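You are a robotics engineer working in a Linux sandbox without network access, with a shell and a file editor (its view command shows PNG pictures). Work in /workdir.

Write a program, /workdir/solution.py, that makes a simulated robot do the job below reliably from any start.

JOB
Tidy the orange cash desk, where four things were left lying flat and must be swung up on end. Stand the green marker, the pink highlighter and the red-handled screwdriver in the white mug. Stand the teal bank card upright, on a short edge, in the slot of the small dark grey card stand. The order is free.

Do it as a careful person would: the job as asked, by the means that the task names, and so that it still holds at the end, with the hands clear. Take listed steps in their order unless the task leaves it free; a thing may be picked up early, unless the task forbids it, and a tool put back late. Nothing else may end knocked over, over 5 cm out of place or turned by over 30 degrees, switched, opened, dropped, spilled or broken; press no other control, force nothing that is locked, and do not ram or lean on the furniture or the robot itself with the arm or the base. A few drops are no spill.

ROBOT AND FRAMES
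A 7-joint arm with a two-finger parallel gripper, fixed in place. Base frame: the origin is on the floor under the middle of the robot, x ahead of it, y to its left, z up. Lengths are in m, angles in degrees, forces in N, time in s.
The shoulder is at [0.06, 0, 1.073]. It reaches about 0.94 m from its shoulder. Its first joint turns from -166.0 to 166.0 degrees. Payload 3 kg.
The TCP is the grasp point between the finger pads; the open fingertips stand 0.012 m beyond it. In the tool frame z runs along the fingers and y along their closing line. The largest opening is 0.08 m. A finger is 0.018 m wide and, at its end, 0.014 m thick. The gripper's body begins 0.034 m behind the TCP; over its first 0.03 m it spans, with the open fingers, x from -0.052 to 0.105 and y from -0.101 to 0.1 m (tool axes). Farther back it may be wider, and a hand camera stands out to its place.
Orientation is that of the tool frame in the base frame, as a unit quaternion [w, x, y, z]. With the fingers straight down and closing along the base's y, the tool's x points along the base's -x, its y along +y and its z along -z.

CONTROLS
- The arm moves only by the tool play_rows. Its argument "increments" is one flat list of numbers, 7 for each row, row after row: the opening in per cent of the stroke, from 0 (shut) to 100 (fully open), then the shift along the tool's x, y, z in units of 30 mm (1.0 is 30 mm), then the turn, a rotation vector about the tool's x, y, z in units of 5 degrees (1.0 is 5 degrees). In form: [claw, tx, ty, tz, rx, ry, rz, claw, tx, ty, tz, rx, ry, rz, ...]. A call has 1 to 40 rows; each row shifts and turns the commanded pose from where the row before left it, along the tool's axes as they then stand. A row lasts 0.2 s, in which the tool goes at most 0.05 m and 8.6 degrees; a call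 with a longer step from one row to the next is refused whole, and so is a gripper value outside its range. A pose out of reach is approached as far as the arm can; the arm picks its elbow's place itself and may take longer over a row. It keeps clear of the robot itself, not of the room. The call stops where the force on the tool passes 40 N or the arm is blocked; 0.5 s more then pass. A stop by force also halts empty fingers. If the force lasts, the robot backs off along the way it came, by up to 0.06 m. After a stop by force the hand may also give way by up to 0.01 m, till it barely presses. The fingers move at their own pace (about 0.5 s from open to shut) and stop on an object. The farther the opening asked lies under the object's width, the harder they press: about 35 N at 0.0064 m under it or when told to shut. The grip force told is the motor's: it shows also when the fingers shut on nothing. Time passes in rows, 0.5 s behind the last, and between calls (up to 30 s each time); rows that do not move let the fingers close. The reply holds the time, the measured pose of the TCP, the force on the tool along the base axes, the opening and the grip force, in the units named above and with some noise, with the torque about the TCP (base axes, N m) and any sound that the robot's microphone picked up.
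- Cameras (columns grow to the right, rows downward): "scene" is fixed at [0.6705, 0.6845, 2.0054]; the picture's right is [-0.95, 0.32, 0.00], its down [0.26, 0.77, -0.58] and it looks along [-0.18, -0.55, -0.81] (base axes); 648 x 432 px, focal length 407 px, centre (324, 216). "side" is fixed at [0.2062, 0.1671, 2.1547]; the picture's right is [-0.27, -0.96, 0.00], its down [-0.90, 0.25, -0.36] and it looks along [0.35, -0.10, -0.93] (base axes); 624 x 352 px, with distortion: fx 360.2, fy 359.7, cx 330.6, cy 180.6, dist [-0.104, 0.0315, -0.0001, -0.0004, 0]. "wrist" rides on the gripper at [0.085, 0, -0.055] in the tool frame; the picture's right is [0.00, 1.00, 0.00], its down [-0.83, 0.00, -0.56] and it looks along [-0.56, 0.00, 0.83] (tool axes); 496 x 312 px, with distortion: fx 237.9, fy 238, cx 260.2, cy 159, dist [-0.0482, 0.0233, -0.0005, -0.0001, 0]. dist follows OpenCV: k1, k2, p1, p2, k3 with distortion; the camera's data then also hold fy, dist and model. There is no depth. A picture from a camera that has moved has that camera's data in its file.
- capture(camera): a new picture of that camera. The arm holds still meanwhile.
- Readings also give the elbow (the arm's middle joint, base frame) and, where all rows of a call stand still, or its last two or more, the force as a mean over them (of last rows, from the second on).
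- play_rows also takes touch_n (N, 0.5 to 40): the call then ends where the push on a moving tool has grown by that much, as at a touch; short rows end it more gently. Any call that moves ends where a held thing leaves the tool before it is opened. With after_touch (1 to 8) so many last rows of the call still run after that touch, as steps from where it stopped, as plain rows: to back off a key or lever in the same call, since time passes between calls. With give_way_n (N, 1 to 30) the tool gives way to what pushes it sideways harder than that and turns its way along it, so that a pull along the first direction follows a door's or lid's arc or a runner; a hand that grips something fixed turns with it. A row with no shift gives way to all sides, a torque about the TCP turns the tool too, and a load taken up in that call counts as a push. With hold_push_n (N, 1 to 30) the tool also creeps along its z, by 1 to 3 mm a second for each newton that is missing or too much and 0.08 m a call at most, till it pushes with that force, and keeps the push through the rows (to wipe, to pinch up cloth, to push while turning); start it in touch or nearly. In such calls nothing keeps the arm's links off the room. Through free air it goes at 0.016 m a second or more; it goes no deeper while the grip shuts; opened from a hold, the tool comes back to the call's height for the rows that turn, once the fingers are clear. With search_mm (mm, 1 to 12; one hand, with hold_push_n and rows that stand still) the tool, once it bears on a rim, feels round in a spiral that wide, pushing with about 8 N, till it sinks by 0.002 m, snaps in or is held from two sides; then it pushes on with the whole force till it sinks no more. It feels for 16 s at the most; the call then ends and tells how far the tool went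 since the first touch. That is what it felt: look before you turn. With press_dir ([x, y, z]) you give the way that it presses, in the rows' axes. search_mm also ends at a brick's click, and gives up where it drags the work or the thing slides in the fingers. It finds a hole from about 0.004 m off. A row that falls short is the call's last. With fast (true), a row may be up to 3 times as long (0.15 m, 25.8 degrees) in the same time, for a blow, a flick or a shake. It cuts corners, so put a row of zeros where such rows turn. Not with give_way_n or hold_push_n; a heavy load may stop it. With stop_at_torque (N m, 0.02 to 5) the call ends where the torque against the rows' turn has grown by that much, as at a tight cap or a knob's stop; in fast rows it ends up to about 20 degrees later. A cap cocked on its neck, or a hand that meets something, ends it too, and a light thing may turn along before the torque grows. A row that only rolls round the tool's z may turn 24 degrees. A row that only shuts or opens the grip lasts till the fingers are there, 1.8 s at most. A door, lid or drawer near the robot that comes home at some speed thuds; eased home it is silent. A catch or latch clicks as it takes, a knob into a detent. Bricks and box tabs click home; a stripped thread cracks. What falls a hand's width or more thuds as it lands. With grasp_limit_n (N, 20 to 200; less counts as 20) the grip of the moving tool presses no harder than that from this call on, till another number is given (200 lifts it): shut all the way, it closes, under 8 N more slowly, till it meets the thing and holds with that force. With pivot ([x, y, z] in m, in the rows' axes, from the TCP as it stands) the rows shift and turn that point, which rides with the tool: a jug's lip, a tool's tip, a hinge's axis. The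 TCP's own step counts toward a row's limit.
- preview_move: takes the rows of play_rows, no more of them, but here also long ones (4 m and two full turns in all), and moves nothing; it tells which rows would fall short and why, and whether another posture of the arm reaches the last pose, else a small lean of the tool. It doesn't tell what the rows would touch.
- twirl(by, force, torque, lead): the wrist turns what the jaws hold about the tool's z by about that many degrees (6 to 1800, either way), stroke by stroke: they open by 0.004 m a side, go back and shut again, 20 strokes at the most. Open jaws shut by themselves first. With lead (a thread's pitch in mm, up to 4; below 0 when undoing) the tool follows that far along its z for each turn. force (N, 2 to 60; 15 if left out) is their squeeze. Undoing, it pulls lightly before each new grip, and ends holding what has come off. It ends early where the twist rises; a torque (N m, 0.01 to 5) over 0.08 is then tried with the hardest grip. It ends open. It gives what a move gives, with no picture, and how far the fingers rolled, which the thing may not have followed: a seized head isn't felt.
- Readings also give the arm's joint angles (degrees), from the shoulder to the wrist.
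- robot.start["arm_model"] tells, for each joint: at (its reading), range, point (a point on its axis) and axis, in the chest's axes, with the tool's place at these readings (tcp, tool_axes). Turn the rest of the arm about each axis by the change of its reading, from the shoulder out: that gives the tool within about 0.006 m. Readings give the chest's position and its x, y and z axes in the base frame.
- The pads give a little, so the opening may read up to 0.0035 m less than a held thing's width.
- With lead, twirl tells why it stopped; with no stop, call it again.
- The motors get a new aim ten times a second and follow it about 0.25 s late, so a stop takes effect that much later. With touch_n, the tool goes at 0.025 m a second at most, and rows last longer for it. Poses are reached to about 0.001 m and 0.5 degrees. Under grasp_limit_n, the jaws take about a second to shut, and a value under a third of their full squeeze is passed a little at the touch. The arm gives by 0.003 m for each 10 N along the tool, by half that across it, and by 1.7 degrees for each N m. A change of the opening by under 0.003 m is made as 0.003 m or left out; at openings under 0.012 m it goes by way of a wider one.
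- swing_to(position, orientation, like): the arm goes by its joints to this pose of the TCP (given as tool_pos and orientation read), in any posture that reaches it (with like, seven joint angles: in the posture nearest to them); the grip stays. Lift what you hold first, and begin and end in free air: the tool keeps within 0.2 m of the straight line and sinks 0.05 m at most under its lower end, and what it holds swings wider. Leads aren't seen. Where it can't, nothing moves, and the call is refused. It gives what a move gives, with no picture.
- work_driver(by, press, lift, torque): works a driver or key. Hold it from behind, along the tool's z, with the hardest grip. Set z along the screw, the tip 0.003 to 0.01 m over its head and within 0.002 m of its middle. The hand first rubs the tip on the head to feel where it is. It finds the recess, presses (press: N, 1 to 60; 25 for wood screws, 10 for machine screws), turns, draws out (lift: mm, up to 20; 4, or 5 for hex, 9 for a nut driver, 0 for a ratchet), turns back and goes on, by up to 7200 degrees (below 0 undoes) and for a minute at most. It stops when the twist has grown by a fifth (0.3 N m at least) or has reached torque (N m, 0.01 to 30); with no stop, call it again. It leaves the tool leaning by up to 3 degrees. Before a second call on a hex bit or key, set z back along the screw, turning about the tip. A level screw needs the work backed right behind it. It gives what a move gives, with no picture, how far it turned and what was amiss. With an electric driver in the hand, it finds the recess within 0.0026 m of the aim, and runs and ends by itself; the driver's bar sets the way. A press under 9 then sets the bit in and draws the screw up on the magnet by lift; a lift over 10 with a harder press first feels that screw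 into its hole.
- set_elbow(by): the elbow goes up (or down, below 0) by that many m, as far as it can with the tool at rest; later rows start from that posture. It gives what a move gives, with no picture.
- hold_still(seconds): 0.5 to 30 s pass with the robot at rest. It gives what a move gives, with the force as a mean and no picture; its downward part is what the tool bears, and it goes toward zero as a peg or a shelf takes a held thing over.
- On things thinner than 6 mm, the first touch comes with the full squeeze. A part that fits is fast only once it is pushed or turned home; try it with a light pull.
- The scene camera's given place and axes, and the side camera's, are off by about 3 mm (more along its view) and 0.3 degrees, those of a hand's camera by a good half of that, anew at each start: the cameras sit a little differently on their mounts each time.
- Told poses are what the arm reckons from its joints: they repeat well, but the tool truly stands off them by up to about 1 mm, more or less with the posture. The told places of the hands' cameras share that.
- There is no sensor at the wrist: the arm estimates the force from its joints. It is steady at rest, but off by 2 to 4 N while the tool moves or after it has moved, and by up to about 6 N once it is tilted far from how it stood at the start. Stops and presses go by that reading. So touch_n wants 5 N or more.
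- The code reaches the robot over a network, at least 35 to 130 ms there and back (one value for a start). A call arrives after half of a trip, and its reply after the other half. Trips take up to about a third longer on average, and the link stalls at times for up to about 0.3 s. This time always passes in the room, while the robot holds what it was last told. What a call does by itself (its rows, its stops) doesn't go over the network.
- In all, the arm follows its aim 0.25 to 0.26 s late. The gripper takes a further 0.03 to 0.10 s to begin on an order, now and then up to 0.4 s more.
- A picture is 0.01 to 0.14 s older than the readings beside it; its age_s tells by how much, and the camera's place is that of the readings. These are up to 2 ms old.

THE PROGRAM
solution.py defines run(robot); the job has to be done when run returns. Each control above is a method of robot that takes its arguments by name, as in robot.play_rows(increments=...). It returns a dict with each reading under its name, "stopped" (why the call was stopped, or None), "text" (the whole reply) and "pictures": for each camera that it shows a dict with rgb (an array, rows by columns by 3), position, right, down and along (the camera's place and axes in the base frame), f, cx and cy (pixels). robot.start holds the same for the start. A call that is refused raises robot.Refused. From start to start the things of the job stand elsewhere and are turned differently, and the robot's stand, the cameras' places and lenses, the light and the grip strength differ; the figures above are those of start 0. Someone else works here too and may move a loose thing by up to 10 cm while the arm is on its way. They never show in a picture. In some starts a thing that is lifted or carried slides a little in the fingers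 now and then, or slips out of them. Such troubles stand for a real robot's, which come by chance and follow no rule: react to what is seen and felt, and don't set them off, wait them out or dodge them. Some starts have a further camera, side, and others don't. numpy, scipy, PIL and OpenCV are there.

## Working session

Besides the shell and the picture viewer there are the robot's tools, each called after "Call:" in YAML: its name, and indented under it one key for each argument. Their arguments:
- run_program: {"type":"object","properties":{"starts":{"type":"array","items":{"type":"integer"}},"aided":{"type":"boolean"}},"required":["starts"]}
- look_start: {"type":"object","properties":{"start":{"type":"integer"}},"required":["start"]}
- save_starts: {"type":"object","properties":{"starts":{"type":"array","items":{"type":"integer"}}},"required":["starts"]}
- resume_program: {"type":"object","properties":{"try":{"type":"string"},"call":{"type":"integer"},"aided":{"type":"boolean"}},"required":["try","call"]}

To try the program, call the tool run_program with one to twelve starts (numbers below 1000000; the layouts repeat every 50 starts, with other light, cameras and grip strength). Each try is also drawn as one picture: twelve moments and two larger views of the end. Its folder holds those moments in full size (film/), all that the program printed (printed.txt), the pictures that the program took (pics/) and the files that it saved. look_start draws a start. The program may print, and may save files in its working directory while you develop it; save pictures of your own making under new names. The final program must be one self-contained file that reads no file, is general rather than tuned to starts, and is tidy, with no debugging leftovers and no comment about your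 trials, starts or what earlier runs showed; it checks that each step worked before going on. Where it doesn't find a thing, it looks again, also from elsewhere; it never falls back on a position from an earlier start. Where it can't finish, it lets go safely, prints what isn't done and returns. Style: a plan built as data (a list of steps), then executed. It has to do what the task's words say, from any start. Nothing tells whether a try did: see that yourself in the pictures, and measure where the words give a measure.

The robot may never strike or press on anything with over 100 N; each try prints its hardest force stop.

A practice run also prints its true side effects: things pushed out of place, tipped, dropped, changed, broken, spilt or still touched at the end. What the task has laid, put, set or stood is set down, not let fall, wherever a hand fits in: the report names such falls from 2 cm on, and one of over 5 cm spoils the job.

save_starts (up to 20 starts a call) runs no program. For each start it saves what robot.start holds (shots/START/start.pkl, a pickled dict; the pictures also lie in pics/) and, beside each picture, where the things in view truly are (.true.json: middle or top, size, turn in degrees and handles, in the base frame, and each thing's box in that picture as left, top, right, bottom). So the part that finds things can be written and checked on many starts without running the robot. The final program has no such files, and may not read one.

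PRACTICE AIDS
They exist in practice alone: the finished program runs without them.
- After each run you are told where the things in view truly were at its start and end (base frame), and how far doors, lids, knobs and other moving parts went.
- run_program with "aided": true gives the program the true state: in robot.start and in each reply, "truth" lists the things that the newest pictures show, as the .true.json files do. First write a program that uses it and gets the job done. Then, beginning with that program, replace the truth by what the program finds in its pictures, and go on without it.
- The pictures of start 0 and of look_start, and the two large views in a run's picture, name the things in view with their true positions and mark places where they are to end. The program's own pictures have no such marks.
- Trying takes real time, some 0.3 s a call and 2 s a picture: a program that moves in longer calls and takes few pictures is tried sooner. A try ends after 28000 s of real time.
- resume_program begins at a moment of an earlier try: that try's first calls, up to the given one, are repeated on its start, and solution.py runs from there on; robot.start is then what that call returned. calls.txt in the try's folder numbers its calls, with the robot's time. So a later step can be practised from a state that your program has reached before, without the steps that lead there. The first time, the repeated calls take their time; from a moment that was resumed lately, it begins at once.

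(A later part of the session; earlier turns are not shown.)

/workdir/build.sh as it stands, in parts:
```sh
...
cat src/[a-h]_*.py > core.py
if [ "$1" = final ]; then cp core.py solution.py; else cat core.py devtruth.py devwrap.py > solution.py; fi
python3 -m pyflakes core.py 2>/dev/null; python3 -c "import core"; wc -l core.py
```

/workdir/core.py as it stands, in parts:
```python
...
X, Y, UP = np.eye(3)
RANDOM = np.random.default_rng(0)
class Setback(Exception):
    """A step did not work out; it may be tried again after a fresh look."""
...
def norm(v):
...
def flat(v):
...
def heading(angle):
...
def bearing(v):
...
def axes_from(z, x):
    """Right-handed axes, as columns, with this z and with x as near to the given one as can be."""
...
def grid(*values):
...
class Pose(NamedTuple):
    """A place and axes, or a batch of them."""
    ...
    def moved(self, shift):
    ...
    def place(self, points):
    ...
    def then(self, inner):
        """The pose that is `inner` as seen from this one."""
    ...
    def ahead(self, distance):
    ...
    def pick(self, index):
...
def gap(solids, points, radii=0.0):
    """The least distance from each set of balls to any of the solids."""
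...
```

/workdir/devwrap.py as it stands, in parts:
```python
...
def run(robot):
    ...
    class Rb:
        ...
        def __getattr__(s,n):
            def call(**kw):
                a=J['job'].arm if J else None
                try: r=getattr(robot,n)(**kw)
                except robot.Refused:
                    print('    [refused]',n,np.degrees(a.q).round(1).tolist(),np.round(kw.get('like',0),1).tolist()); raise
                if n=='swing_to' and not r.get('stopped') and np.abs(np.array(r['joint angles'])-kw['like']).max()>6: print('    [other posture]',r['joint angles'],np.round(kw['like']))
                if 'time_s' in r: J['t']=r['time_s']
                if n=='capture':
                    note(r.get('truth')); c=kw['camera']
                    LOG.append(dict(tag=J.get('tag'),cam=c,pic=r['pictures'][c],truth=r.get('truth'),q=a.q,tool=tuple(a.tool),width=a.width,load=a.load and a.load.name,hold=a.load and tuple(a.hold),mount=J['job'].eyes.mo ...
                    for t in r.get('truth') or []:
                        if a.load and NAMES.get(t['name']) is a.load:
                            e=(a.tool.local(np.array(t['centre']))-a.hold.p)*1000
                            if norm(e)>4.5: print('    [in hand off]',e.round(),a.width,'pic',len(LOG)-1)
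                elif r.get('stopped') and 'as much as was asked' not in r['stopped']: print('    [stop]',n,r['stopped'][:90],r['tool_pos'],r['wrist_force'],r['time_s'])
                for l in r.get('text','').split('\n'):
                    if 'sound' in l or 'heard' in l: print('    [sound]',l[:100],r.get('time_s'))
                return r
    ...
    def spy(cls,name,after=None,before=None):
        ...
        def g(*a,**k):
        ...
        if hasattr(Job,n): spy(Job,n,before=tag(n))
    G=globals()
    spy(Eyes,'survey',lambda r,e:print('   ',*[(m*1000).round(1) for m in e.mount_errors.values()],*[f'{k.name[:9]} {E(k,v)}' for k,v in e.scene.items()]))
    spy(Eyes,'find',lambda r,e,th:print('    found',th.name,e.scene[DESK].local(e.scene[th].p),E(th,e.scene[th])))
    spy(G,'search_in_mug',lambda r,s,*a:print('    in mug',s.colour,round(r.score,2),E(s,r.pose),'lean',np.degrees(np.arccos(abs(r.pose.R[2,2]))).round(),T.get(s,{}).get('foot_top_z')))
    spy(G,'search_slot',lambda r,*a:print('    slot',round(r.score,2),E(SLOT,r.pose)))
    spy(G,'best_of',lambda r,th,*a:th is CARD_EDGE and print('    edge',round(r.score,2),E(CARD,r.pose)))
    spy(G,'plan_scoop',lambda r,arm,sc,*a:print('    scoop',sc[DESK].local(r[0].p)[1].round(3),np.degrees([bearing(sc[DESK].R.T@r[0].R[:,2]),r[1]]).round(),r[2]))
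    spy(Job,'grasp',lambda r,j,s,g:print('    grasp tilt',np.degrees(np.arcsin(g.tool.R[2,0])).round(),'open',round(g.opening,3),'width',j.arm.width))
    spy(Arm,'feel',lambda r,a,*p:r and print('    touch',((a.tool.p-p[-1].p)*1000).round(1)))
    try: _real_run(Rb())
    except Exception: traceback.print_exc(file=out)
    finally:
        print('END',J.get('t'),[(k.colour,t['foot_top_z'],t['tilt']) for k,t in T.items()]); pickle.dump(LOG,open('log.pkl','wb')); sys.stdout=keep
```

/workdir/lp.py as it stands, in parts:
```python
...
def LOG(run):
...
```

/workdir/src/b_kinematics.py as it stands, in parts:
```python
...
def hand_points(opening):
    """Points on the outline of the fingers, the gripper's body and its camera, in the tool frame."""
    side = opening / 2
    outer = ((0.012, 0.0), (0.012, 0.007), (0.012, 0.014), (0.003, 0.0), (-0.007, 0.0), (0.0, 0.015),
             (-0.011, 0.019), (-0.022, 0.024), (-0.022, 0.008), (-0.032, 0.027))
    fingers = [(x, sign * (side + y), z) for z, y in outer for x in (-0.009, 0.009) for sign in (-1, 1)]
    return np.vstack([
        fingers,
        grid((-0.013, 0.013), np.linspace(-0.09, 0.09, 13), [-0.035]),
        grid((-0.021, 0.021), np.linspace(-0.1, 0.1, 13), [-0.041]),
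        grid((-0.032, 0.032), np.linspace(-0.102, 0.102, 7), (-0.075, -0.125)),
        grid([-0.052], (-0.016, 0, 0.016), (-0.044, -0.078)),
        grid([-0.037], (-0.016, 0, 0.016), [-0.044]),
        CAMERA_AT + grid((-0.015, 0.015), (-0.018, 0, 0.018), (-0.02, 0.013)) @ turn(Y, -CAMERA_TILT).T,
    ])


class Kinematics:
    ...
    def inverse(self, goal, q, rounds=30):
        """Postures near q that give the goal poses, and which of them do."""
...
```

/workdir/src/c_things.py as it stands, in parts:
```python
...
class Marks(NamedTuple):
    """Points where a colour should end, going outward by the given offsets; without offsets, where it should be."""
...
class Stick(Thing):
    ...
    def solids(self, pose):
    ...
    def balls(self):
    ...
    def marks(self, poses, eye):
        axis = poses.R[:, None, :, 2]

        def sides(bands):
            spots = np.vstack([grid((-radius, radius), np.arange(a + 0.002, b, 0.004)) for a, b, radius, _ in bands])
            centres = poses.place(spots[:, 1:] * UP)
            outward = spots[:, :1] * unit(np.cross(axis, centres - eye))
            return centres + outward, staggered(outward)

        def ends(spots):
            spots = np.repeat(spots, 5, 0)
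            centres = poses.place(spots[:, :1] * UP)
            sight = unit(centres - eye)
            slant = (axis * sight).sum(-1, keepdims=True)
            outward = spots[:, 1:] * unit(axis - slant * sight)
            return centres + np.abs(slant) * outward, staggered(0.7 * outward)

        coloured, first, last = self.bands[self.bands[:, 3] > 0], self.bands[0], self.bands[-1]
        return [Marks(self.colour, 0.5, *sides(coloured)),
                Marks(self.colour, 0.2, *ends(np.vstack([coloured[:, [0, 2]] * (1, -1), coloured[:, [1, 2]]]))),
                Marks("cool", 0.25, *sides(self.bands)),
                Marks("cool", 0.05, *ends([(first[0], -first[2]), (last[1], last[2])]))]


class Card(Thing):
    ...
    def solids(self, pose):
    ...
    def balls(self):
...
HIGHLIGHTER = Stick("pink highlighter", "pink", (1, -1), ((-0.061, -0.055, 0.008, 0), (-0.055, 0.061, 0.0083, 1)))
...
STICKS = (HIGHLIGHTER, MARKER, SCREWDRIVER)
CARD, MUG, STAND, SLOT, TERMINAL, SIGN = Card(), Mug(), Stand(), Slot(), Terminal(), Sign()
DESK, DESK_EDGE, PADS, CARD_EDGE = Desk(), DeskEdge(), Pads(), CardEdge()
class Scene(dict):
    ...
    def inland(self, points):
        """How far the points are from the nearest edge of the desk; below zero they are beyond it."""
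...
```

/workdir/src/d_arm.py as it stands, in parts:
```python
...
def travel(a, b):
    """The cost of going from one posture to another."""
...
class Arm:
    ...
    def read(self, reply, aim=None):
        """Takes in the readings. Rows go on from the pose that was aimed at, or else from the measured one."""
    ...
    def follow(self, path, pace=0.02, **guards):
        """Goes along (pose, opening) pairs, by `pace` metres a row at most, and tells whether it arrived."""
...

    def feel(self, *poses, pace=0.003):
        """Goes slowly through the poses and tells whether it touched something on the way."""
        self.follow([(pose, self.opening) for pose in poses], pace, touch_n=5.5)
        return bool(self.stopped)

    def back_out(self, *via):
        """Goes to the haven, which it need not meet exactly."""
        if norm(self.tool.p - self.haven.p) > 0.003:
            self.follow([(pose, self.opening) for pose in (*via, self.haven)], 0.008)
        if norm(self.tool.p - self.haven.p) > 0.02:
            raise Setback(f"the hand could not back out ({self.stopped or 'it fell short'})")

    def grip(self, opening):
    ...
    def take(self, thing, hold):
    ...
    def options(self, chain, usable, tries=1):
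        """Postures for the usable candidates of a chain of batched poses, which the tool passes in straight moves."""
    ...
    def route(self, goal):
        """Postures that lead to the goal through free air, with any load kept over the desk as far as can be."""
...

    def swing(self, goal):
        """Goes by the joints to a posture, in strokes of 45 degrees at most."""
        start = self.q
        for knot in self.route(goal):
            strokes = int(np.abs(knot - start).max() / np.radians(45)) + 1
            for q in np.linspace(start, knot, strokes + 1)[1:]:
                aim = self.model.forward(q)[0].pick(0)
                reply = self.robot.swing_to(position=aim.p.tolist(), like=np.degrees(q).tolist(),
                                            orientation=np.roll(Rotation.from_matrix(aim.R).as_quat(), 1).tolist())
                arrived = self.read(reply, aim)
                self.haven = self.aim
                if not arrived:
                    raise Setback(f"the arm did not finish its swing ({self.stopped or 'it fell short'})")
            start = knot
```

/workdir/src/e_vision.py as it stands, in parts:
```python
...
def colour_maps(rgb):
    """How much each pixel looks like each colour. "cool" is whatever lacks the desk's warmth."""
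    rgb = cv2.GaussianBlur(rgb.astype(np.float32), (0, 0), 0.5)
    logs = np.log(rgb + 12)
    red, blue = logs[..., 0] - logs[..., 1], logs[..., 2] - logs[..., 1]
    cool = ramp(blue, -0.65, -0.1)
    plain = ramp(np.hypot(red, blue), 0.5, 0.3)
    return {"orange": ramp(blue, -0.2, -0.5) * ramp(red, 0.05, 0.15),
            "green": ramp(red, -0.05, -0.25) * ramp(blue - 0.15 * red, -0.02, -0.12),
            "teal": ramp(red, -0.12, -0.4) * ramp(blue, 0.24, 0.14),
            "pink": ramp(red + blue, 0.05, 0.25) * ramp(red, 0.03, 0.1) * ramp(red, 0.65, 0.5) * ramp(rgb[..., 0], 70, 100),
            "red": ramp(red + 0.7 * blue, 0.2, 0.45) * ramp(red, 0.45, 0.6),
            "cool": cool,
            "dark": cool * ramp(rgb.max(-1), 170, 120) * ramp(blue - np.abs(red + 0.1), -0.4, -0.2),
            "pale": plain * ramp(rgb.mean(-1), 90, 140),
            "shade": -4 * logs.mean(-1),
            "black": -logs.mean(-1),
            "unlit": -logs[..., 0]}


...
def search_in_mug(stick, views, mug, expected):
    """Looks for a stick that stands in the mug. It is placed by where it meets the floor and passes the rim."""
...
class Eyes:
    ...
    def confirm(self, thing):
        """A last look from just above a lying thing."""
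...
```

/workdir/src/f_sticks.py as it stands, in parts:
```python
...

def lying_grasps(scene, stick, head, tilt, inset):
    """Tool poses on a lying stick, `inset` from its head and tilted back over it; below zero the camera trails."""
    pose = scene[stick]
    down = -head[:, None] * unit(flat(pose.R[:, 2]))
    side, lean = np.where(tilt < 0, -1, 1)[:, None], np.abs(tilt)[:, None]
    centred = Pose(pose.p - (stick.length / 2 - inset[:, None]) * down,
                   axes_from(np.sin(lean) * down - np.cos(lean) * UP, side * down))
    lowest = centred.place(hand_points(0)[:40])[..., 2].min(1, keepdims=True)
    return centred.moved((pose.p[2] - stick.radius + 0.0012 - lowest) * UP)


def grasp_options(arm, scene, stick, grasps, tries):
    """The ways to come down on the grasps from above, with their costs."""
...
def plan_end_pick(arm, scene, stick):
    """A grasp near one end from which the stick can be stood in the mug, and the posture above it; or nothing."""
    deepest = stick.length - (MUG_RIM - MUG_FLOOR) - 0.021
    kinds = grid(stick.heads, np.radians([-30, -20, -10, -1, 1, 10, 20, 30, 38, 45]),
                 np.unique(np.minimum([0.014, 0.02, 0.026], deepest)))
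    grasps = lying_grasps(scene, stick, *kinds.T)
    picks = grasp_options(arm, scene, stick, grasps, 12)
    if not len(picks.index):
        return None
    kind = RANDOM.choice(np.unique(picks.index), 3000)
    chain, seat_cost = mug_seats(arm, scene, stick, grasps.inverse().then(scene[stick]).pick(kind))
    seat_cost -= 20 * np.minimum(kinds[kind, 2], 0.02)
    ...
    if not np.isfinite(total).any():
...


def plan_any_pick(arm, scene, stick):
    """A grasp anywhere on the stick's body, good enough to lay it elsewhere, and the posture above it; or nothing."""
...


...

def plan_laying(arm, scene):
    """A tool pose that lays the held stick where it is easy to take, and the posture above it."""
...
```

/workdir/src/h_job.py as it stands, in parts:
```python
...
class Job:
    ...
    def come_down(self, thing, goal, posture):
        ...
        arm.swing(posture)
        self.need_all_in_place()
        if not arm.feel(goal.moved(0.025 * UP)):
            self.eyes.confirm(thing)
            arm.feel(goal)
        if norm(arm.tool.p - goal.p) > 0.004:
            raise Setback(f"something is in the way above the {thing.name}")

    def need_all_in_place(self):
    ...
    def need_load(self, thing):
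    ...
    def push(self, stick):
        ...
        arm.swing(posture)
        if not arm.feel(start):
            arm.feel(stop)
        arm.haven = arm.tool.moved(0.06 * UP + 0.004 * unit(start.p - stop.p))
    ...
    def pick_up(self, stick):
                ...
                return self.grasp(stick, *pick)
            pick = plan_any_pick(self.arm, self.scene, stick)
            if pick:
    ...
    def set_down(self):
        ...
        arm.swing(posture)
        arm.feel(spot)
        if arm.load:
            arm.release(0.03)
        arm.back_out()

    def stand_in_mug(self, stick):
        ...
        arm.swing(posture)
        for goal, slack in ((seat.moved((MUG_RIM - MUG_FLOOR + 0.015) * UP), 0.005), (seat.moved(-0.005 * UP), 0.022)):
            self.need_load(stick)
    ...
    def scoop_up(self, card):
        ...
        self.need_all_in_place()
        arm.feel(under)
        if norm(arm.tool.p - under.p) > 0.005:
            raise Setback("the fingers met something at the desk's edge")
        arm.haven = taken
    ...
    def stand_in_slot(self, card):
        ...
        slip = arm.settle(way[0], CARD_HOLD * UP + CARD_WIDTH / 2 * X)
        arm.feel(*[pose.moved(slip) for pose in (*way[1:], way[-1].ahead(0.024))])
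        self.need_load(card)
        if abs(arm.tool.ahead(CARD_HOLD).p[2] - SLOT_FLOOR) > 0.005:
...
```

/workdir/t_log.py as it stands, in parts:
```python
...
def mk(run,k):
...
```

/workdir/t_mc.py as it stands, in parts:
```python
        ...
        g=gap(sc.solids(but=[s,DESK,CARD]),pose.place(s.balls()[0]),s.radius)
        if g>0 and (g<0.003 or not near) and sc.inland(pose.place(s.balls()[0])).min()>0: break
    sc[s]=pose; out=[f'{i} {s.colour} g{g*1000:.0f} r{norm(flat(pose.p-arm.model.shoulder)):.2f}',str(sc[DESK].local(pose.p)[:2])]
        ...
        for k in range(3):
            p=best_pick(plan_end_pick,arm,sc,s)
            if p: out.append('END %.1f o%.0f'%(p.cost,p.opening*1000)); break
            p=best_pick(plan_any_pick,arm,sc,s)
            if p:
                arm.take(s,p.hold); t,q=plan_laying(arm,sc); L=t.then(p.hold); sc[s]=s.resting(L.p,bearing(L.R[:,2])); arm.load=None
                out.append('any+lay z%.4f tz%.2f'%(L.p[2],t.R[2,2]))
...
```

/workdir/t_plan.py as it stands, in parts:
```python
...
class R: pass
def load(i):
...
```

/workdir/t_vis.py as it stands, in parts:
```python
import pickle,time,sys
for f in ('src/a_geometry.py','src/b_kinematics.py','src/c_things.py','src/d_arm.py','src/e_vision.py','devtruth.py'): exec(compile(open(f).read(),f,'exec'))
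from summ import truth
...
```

View /workdir/v/m.png

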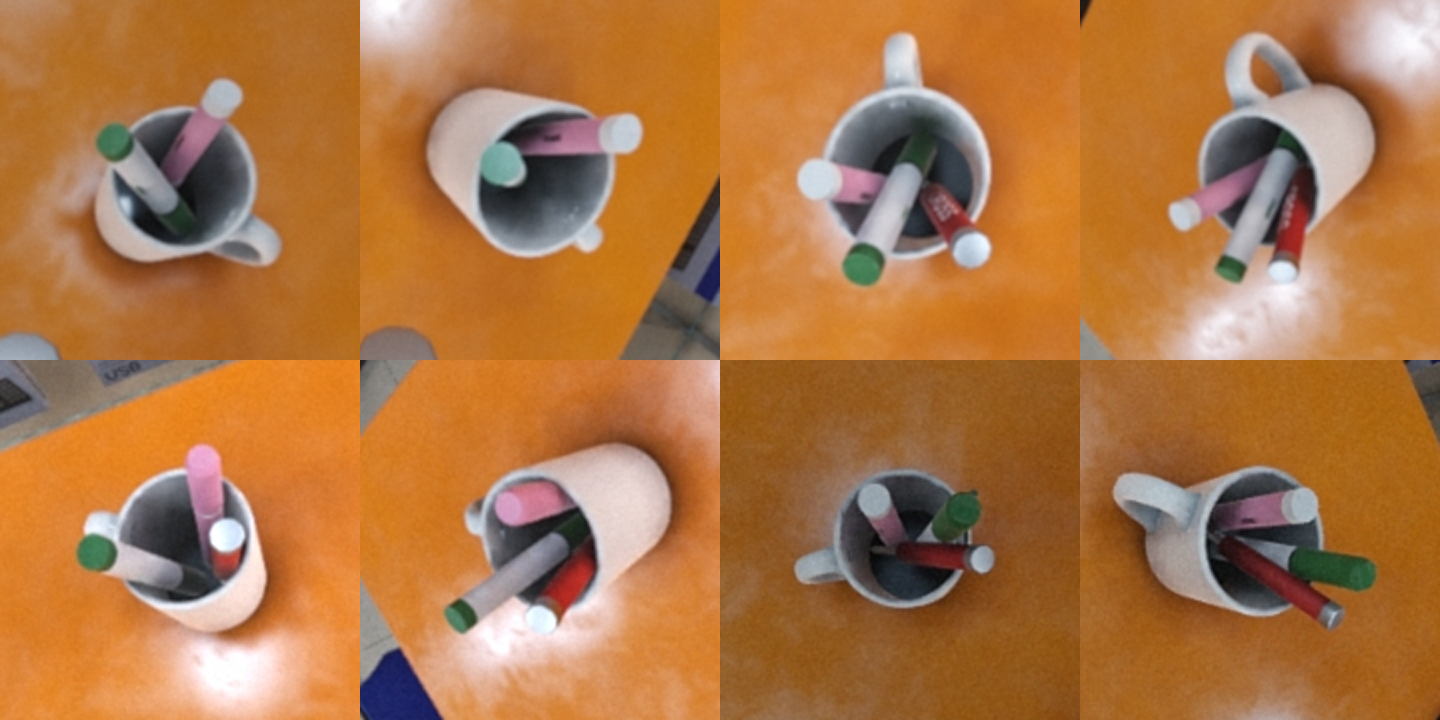

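```bash
cd /workdir && python3 - <<'EOF'
p='src/c_things.py'; s=open(p).read()
s=s.replace('''        coloured, first, last = self.bands[self.bands[:, 3] > 0], self.bands[0], self.bands[-1]
''','''        coloured, plain = self.bands[self.bands[:, 3] > 0], self.bands[self.bands[:, 3] == 0]
        first, last = self.bands[[0, -1]]
''')
s=s.replace('''                Marks("cool", 0.25, *sides(self.bands)),
''','''                Marks("white", 0.4 * np.diff(plain[:, :2]).sum() / self.length, *sides(plain)),
                Marks("cool", 0.25, *sides(self.bands)),
''')
open(p,'w').write(s)
p='src/e_vision.py'; s=open(p).read()
s=s.replace('''            "shade":''','''            "white": 1.5 * logs[..., 2],
            "shade":''')
open(p,'w').write(s)

p='src/d_arm.py'; s=open(p).read()
a=s.index('    def feel('); b=s.index('    def back_out')
s=s[:a]+'''    def feel(self, goal, slack=0.004):
        """Goes slowly till it touches, and tells whether it came within `slack`. An early touch has to be felt twice."""
        last_touch = None
        while True:
            self.follow([(goal, self.opening)], 0.003, touch_n=5.5)
            near = norm(self.tool.p - goal.p) < slack
            if near or not self.stopped or (last_touch is not None and last_touch - norm(self.tool.p - goal.p) < 0.003):
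                return near
            last_touch = norm(self.tool.p - goal.p)

'''+s[b:]
a=s.index('    def swing(')
s=s[:a]+'''    def swing(self, goal):
        """Goes by the joints to a posture."""
        knots = [self.q, *self.route(goal)]
        for start, stop in zip(knots, knots[1:]):
            self.stroke(start, stop)

    def stroke(self, start, stop):
        """Swings from one posture to the next; a swing that is wide, or is refused, is made in two halves."""
        aim, span = self.model.forward(stop)[0].pick(0), np.degrees(np.abs(stop - start).max())
        if span < 55:
            try:
                reply = self.robot.swing_to(position=aim.p.tolist(), like=np.degrees(stop).tolist(),
                                            orientation=np.roll(Rotation.from_matrix(aim.R).as_quat(), 1).tolist())
            except self.robot.Refused:
                if span < 5:
                    raise
            else:
                arrived = self.read(reply, aim)
                self.haven = self.aim
                if not arrived:
                    raise Setback(f"the arm did not finish its swing ({self.stopped or 'it fell short'})")
                return
        self.stroke(start, (start + stop) / 2)
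        self.stroke((start + stop) / 2, stop)


'''
open(p,'w').write(s)

p='src/b_kinematics.py'; s=open(p).read()
s=s.replace("grid((-0.032, 0.032), np.linspace(-0.102, 0.102, 7), (-0.075, -0.125)),","grid((-0.027, 0, 0.027), (-0.102, 0.102), [-0.056]),\n        grid((-0.032, 0.032), np.linspace(-0.102, 0.102, 9), (-0.075, -0.125)),")
open(p,'w').write(s)

p='src/f_sticks.py'; s=open(p).read()
s=s.replace('''def lying_grasps(scene, stick, head, tilt, inset):''','''def lying_grasps(stick, pose, head, tilt, inset):''').replace('''    pose = scene[stick]
    down = -head''','''    down = -head''').replace("lying_grasps(scene, stick, *kinds.T)","lying_grasps(stick, scene[stick], *kinds.T)")
a=s.index('def plan_any_pick'); b=s.index('def plan_laying')
s=s[:a]+'''def plan_any_pick(arm, scene, stick, pose):
    """A grasp anywhere on the body of a stick that lies in this pose, and the posture above it; or nothing."""
    kinds = grid((-1, 1), np.radians([-30, -15, -1, 1, 15, 30, 45]), np.arange(0.012, stick.length, 0.012))
    along = kinds[:, 0] * (stick.length / 2 - kinds[:, 2])
    grasps = lying_grasps(stick, pose, *kinds[(along > stick.body[0] + 0.01) & (along < stick.body[1] - 0.01)].T)
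    picks = grasp_options(arm, scene, stick, grasps, 6)
    if not len(picks.index):
        return None
    best = np.argmin(picks.cost + 5 * norm(grasps.p[picks.index] - pose.p))
    return grasps.pick(picks.index[best]), picks.first[best]


def pushing_chain(scene, stick, way, stroke, count=400):
    """Chains of tool poses in which the shut fingers push a lying stick lengthways or sideways, and their costs."""
    pose, across = scene[stick], np.cross(UP, way)
    forward, aside = RANDOM.uniform((-0.5, -0.7), (0.15, 0.7), (count, 2)).T[..., None]
    axes = axes_from(forward * way + aside * across - UP, heading(RANDOM.uniform(-np.pi, np.pi, count)))
    points = Pose(np.zeros((count, 3)), axes).place(hand_points(0))
    lowest = points[..., 2].min(1, keepdims=True)
    lead = np.where(points[..., 2] < lowest + 0.02, points @ way, -1).max(1, keepdims=True)
    prong = np.take_along_axis(points @ across, np.argmax(points @ (way - 2 * UP), 1)[:, None], 1)
    lengthways = abs(way @ pose.R[:, 2]) > 0.5
    touch = pose.p - stick.length / 2 * way if lengthways else pose.ahead(stick.body.mean()).p - stick.radius * way
    start = Pose(touch - (lead + 0.006) * way - 0.75 * prong * across + (0.003 - stick.radius - lowest) * UP, axes)
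    stop = start.moved((stroke + 0.01) * way)
    track = np.linspace(start.place(hand_points(0)), stop.place(hand_points(0)), 5)
    room = np.minimum(gap(scene.solids(but=[stick]), track[:, :, 40:]) - 0.01,
                      gap(scene.solids(but=[stick, DESK, CARD]), track[:, :, :40])).min(0)
    cost = 2 * (forward ** 2 + aside ** 2)[:, 0] + 150 * np.maximum(0, 0.01 - room)
    return [start.moved(0.06 * UP), start, stop], np.where(room > 0.002, cost, np.inf)


def plan_push(arm, scene, stick):
    """The shortest push that brings a stick to where it can be grasped: the tool's first and last pose, the posture."""
    pose, others = scene[stick], scene.solids(but=[stick, DESK, CARD])
    for stroke, quarter in grid((0.03, 0.05, 0.08, 0.11, 0.14), range(4)):
        way = heading(bearing(pose.R[:, 2]) + quarter * np.pi / 2)
        track = pose.place(stick.balls()[0]) + np.linspace(0, stroke + 0.01, 8)[:, None, None] * way
        space = gap(others, track, stick.radius)
        if space.min() < min(space[0], 0.004) - 0.003 or scene.inland(track[-1]).min() < 0.015:
            continue
        chain, cost = pushing_chain(scene, stick, way, stroke)
        found = arm.options(chain, np.isfinite(cost), 2)
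        if len(found.index) and plan_any_pick(arm, scene, stick, pose.moved((stroke - 0.01) * way)):
            best = np.argmin(found.cost + cost[found.index] + travel(found.first, arm.q))
            return chain[1].pick(found.index[best]), chain[2].pick(found.index[best]), found.first[best]
    raise Setback(f"found no way to get at the {stick.name}")


'''+s[b:]
open(p,'w').write(s)

p='src/h_job.py'; s=open(p).read()
s=s.replace('''        if not arm.feel(goal.moved(0.025 * UP)):
            self.eyes.confirm(thing)
            arm.feel(goal)
        if norm(arm.tool.p - goal.p) > 0.004:
            raise Setback(f"something is in the way above the {thing.name}")
''','''        if arm.feel(goal.moved(0.025 * UP)):
            self.eyes.confirm(thing)
            if arm.feel(goal):
                return
        raise Setback(f"something is in the way above the {thing.name}")
''')
s=s.replace('''        if not arm.feel(start):
            arm.feel(stop)''','''        self.need_all_in_place()
        if arm.feel(start):
            arm.feel(stop)''')
s=s.replace("plan_any_pick(self.arm, self.scene, stick)","plan_any_pick(self.arm, self.scene, stick, self.scene[stick])")
s=s.replace('''            arm.feel(goal)
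            self.need_all_in_place()''','''            arm.feel(goal, 0.55 * slack)
            self.need_all_in_place()''').replace("0.015) * UP), 0.005), (seat","0.015) * UP), 0.006), (seat")
s=s.replace('''        arm.feel(under)
        if norm(arm.tool.p - under.p) > 0.005:
''','''        if not arm.feel(under, 0.005):
''')
s=s.replace('''        arm.feel(spot)
        self.need_load(card)
        arm.grip(0.012)
''','''        landed = arm.feel(spot, 0.023)
        self.need_load(card)
        if not landed:
            raise Setback("the card did not come down on the desk")
        arm.grip(0.012)
''')
s=s.replace('''        arm.feel(*[pose.moved(slip) for pose in (*way[1:], way[-1].ahead(0.024))])
''','''        for pose in (*way[1:], way[-1].ahead(0.024)):
            if not arm.feel(pose.moved(slip), 0.005):
                break
''')
open(p,'w').write(s)

p='devwrap.py'; s=open(p).read()
s=s.replace("lambda r,j,s,g:print('    grasp tilt',np.degrees(np.arcsin(g.tool.R[2,0])).round(),'open',round(g.opening,3),","lambda r,j,s,g,q:print('    grasp tilt',np.degrees(np.arcsin(g.R[2,0])).round(),")
s=s.replace("spy(Arm,'feel',lambda r,a,*p:r and print('    touch',((a.tool.p-p[-1].p)*1000).round(1)))","spy(Arm,'follow',lambda r,a,p,*x:'as much as' in (a.stopped or '') and print('    touch',((a.tool.p-p[-1][0].p)*1000).round(1)))")
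s=s.replace("np.abs(np.array(r['joint angles'])-kw['like']).max()>6","np.abs(np.array(r['joint angles'])-kw['like']).max()>20")
open(p,'w').write(s)
p='t_mc.py'; s=open(p).read()
s=s.replace("best_pick(plan_end_pick,arm,sc,s)","plan_end_pick(arm,sc,s)").replace("'END %.1f o%.0f'%(p.cost,p.opening*1000)","'END'").replace("best_pick(plan_any_pick,arm,sc,s)","plan_any_pick(arm,sc,s,sc[s])").replace("arm.take(s,p.hold)","arm.take(s,p[0].inverse().then(sc[s]))").replace("t.then(p.hold)","t.then(arm.hold)").replace("if g>0 and","if norm(flat(pose.p-arm.model.shoulder))<0.83 and g>0 and")
open(p,'w').write(s)
EOF
./build.sh; cat > t_inmug.py <<'EOF'
from t_log import *
res={s:[] for s in STICKS}; neg={s:[] for s in STICKS}
for d in sys.argv[1:]:
    run=d[5:]; L=LOG(run)
    for k in range(1,len(L)):
        if L[k]['tag'].startswith('check_') and 'slot' not in L[k]['tag'] and L[k-1]['tag']==L[k]['tag'] and L[k-1]['cam']=='wrist':
            _,v0,_,_,T0=mk(run,k-1); e,v,sc,tool,T=mk(run,k); T={**T0,**T}
            for s in STICKS:
                f=search_in_mug(s,[v0,v],sc[MUG],None)
                if s in sc.standing and s in T: res[s].append((f.score,norm(f.pose.p-T[s]['centre'])*1000))
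                elif s not in sc.standing: neg[s].append(f.score)
for s in STICKS:
    r=np.array(res[s]); print(s.name,'scores',np.sort(r[:,0])[:5],'errs',np.sort(r[:,1])[::-1][:8].round(),len(r),'neg',np.sort(neg[s])[::-1][:4])
EOF
export OMP_NUM_THREADS=1 OPENBLAS_NUM_THREADS=1; (python3 t_inmug.py runs/01[45]_start* & python3 t_mc.py 3 80 > v/mc1.txt; wait); grep -E "FAIL|push" v/mc1.txt; python3 -c "
from t_plan import *
arm,sc=load(6); t=time.time(); a,b,q=plan_push(arm,sc,HIGHLIGHTER); print(a,b.p-a.p,np.degrees(q),time.time()-t)"
```

```text
1623 core.py
pink highlighter scores [0.269 0.337 0.344 0.348 0.36 ] errs [15. 13. 13. 12. 12. 11. 10. 10.] 56 neg [0.286 0.249 0.236 0.107]
green marker scores [0.3   0.337 0.341 0.349 0.388] errs [19. 15. 13. 12.  9.  9.  8.  7.] 47 neg [0.249 0.23  0.23  0.228]
red-handled screwdriver scores [0.304 0.328 0.348 0.354 0.356] errs [16. 16. 15. 13. 13. 11. 11. 10.] 33 neg [0.177 0.174 0.153 0.153]
32 red g1 r0.78 | [0.323 0.17 ] | push 40 | any+lay z1.1173 tz-0.87 | END
15 pink g3 r0.38 | [ 0.089 -0.16 ] | FAIL found no way to get at the pink highlighter
3 green g0 r0.78 | [0.316 0.182] | FAIL found no way to get at the green marker
6 green g1 r0.79 | [0.326 0.055] | FAIL found no way to get at the green marker
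8 red g84 r0.79 | [0.277 0.307] | push 40 | any+lay z1.1173 tz-0.71 | END
19 green g2 r0.83 | [ 0.505 -0.272] | FAIL found no way to get at the green marker
24 red g22 r0.81 | [0.339 0.337] | FAIL found no way to get at the red-handled screwdriver
36 green g11 r0.79 | [0.459 0.072] | push 60 | END
20 pink g0 r0.81 | [ 0.475 -0.41 ] | FAIL found no way to get at the pink highlighter
24 red g2 r0.76 | [ 0.468 -0.28 ] | push 40 | any+lay z1.1173 tz-0.97 | END
10 green g268 r0.81 | [0.167 0.386] | FAIL found no way to get at the green marker
19 red g2 r0.78 | [ 0.456 -0.283] | FAIL found no way to get at the red-handled screwdriver
23 red g2 r0.82 | [0.299 0.259] | FAIL found no way to get at the red-handled screwdriver
Pose(p=array([0.727, 0.494, 1.13 ]), R=array([[ 0.912, -0.036,  0.409],
       [-0.115, -0.978,  0.172],
       [ 0.394, -0.204, -0.896]])) [-0.053 -0.027  0.   ] [  29.711   46.19    18.44    41.73   -22.194   68.637 -132.11 ] 4.159034967422485
```

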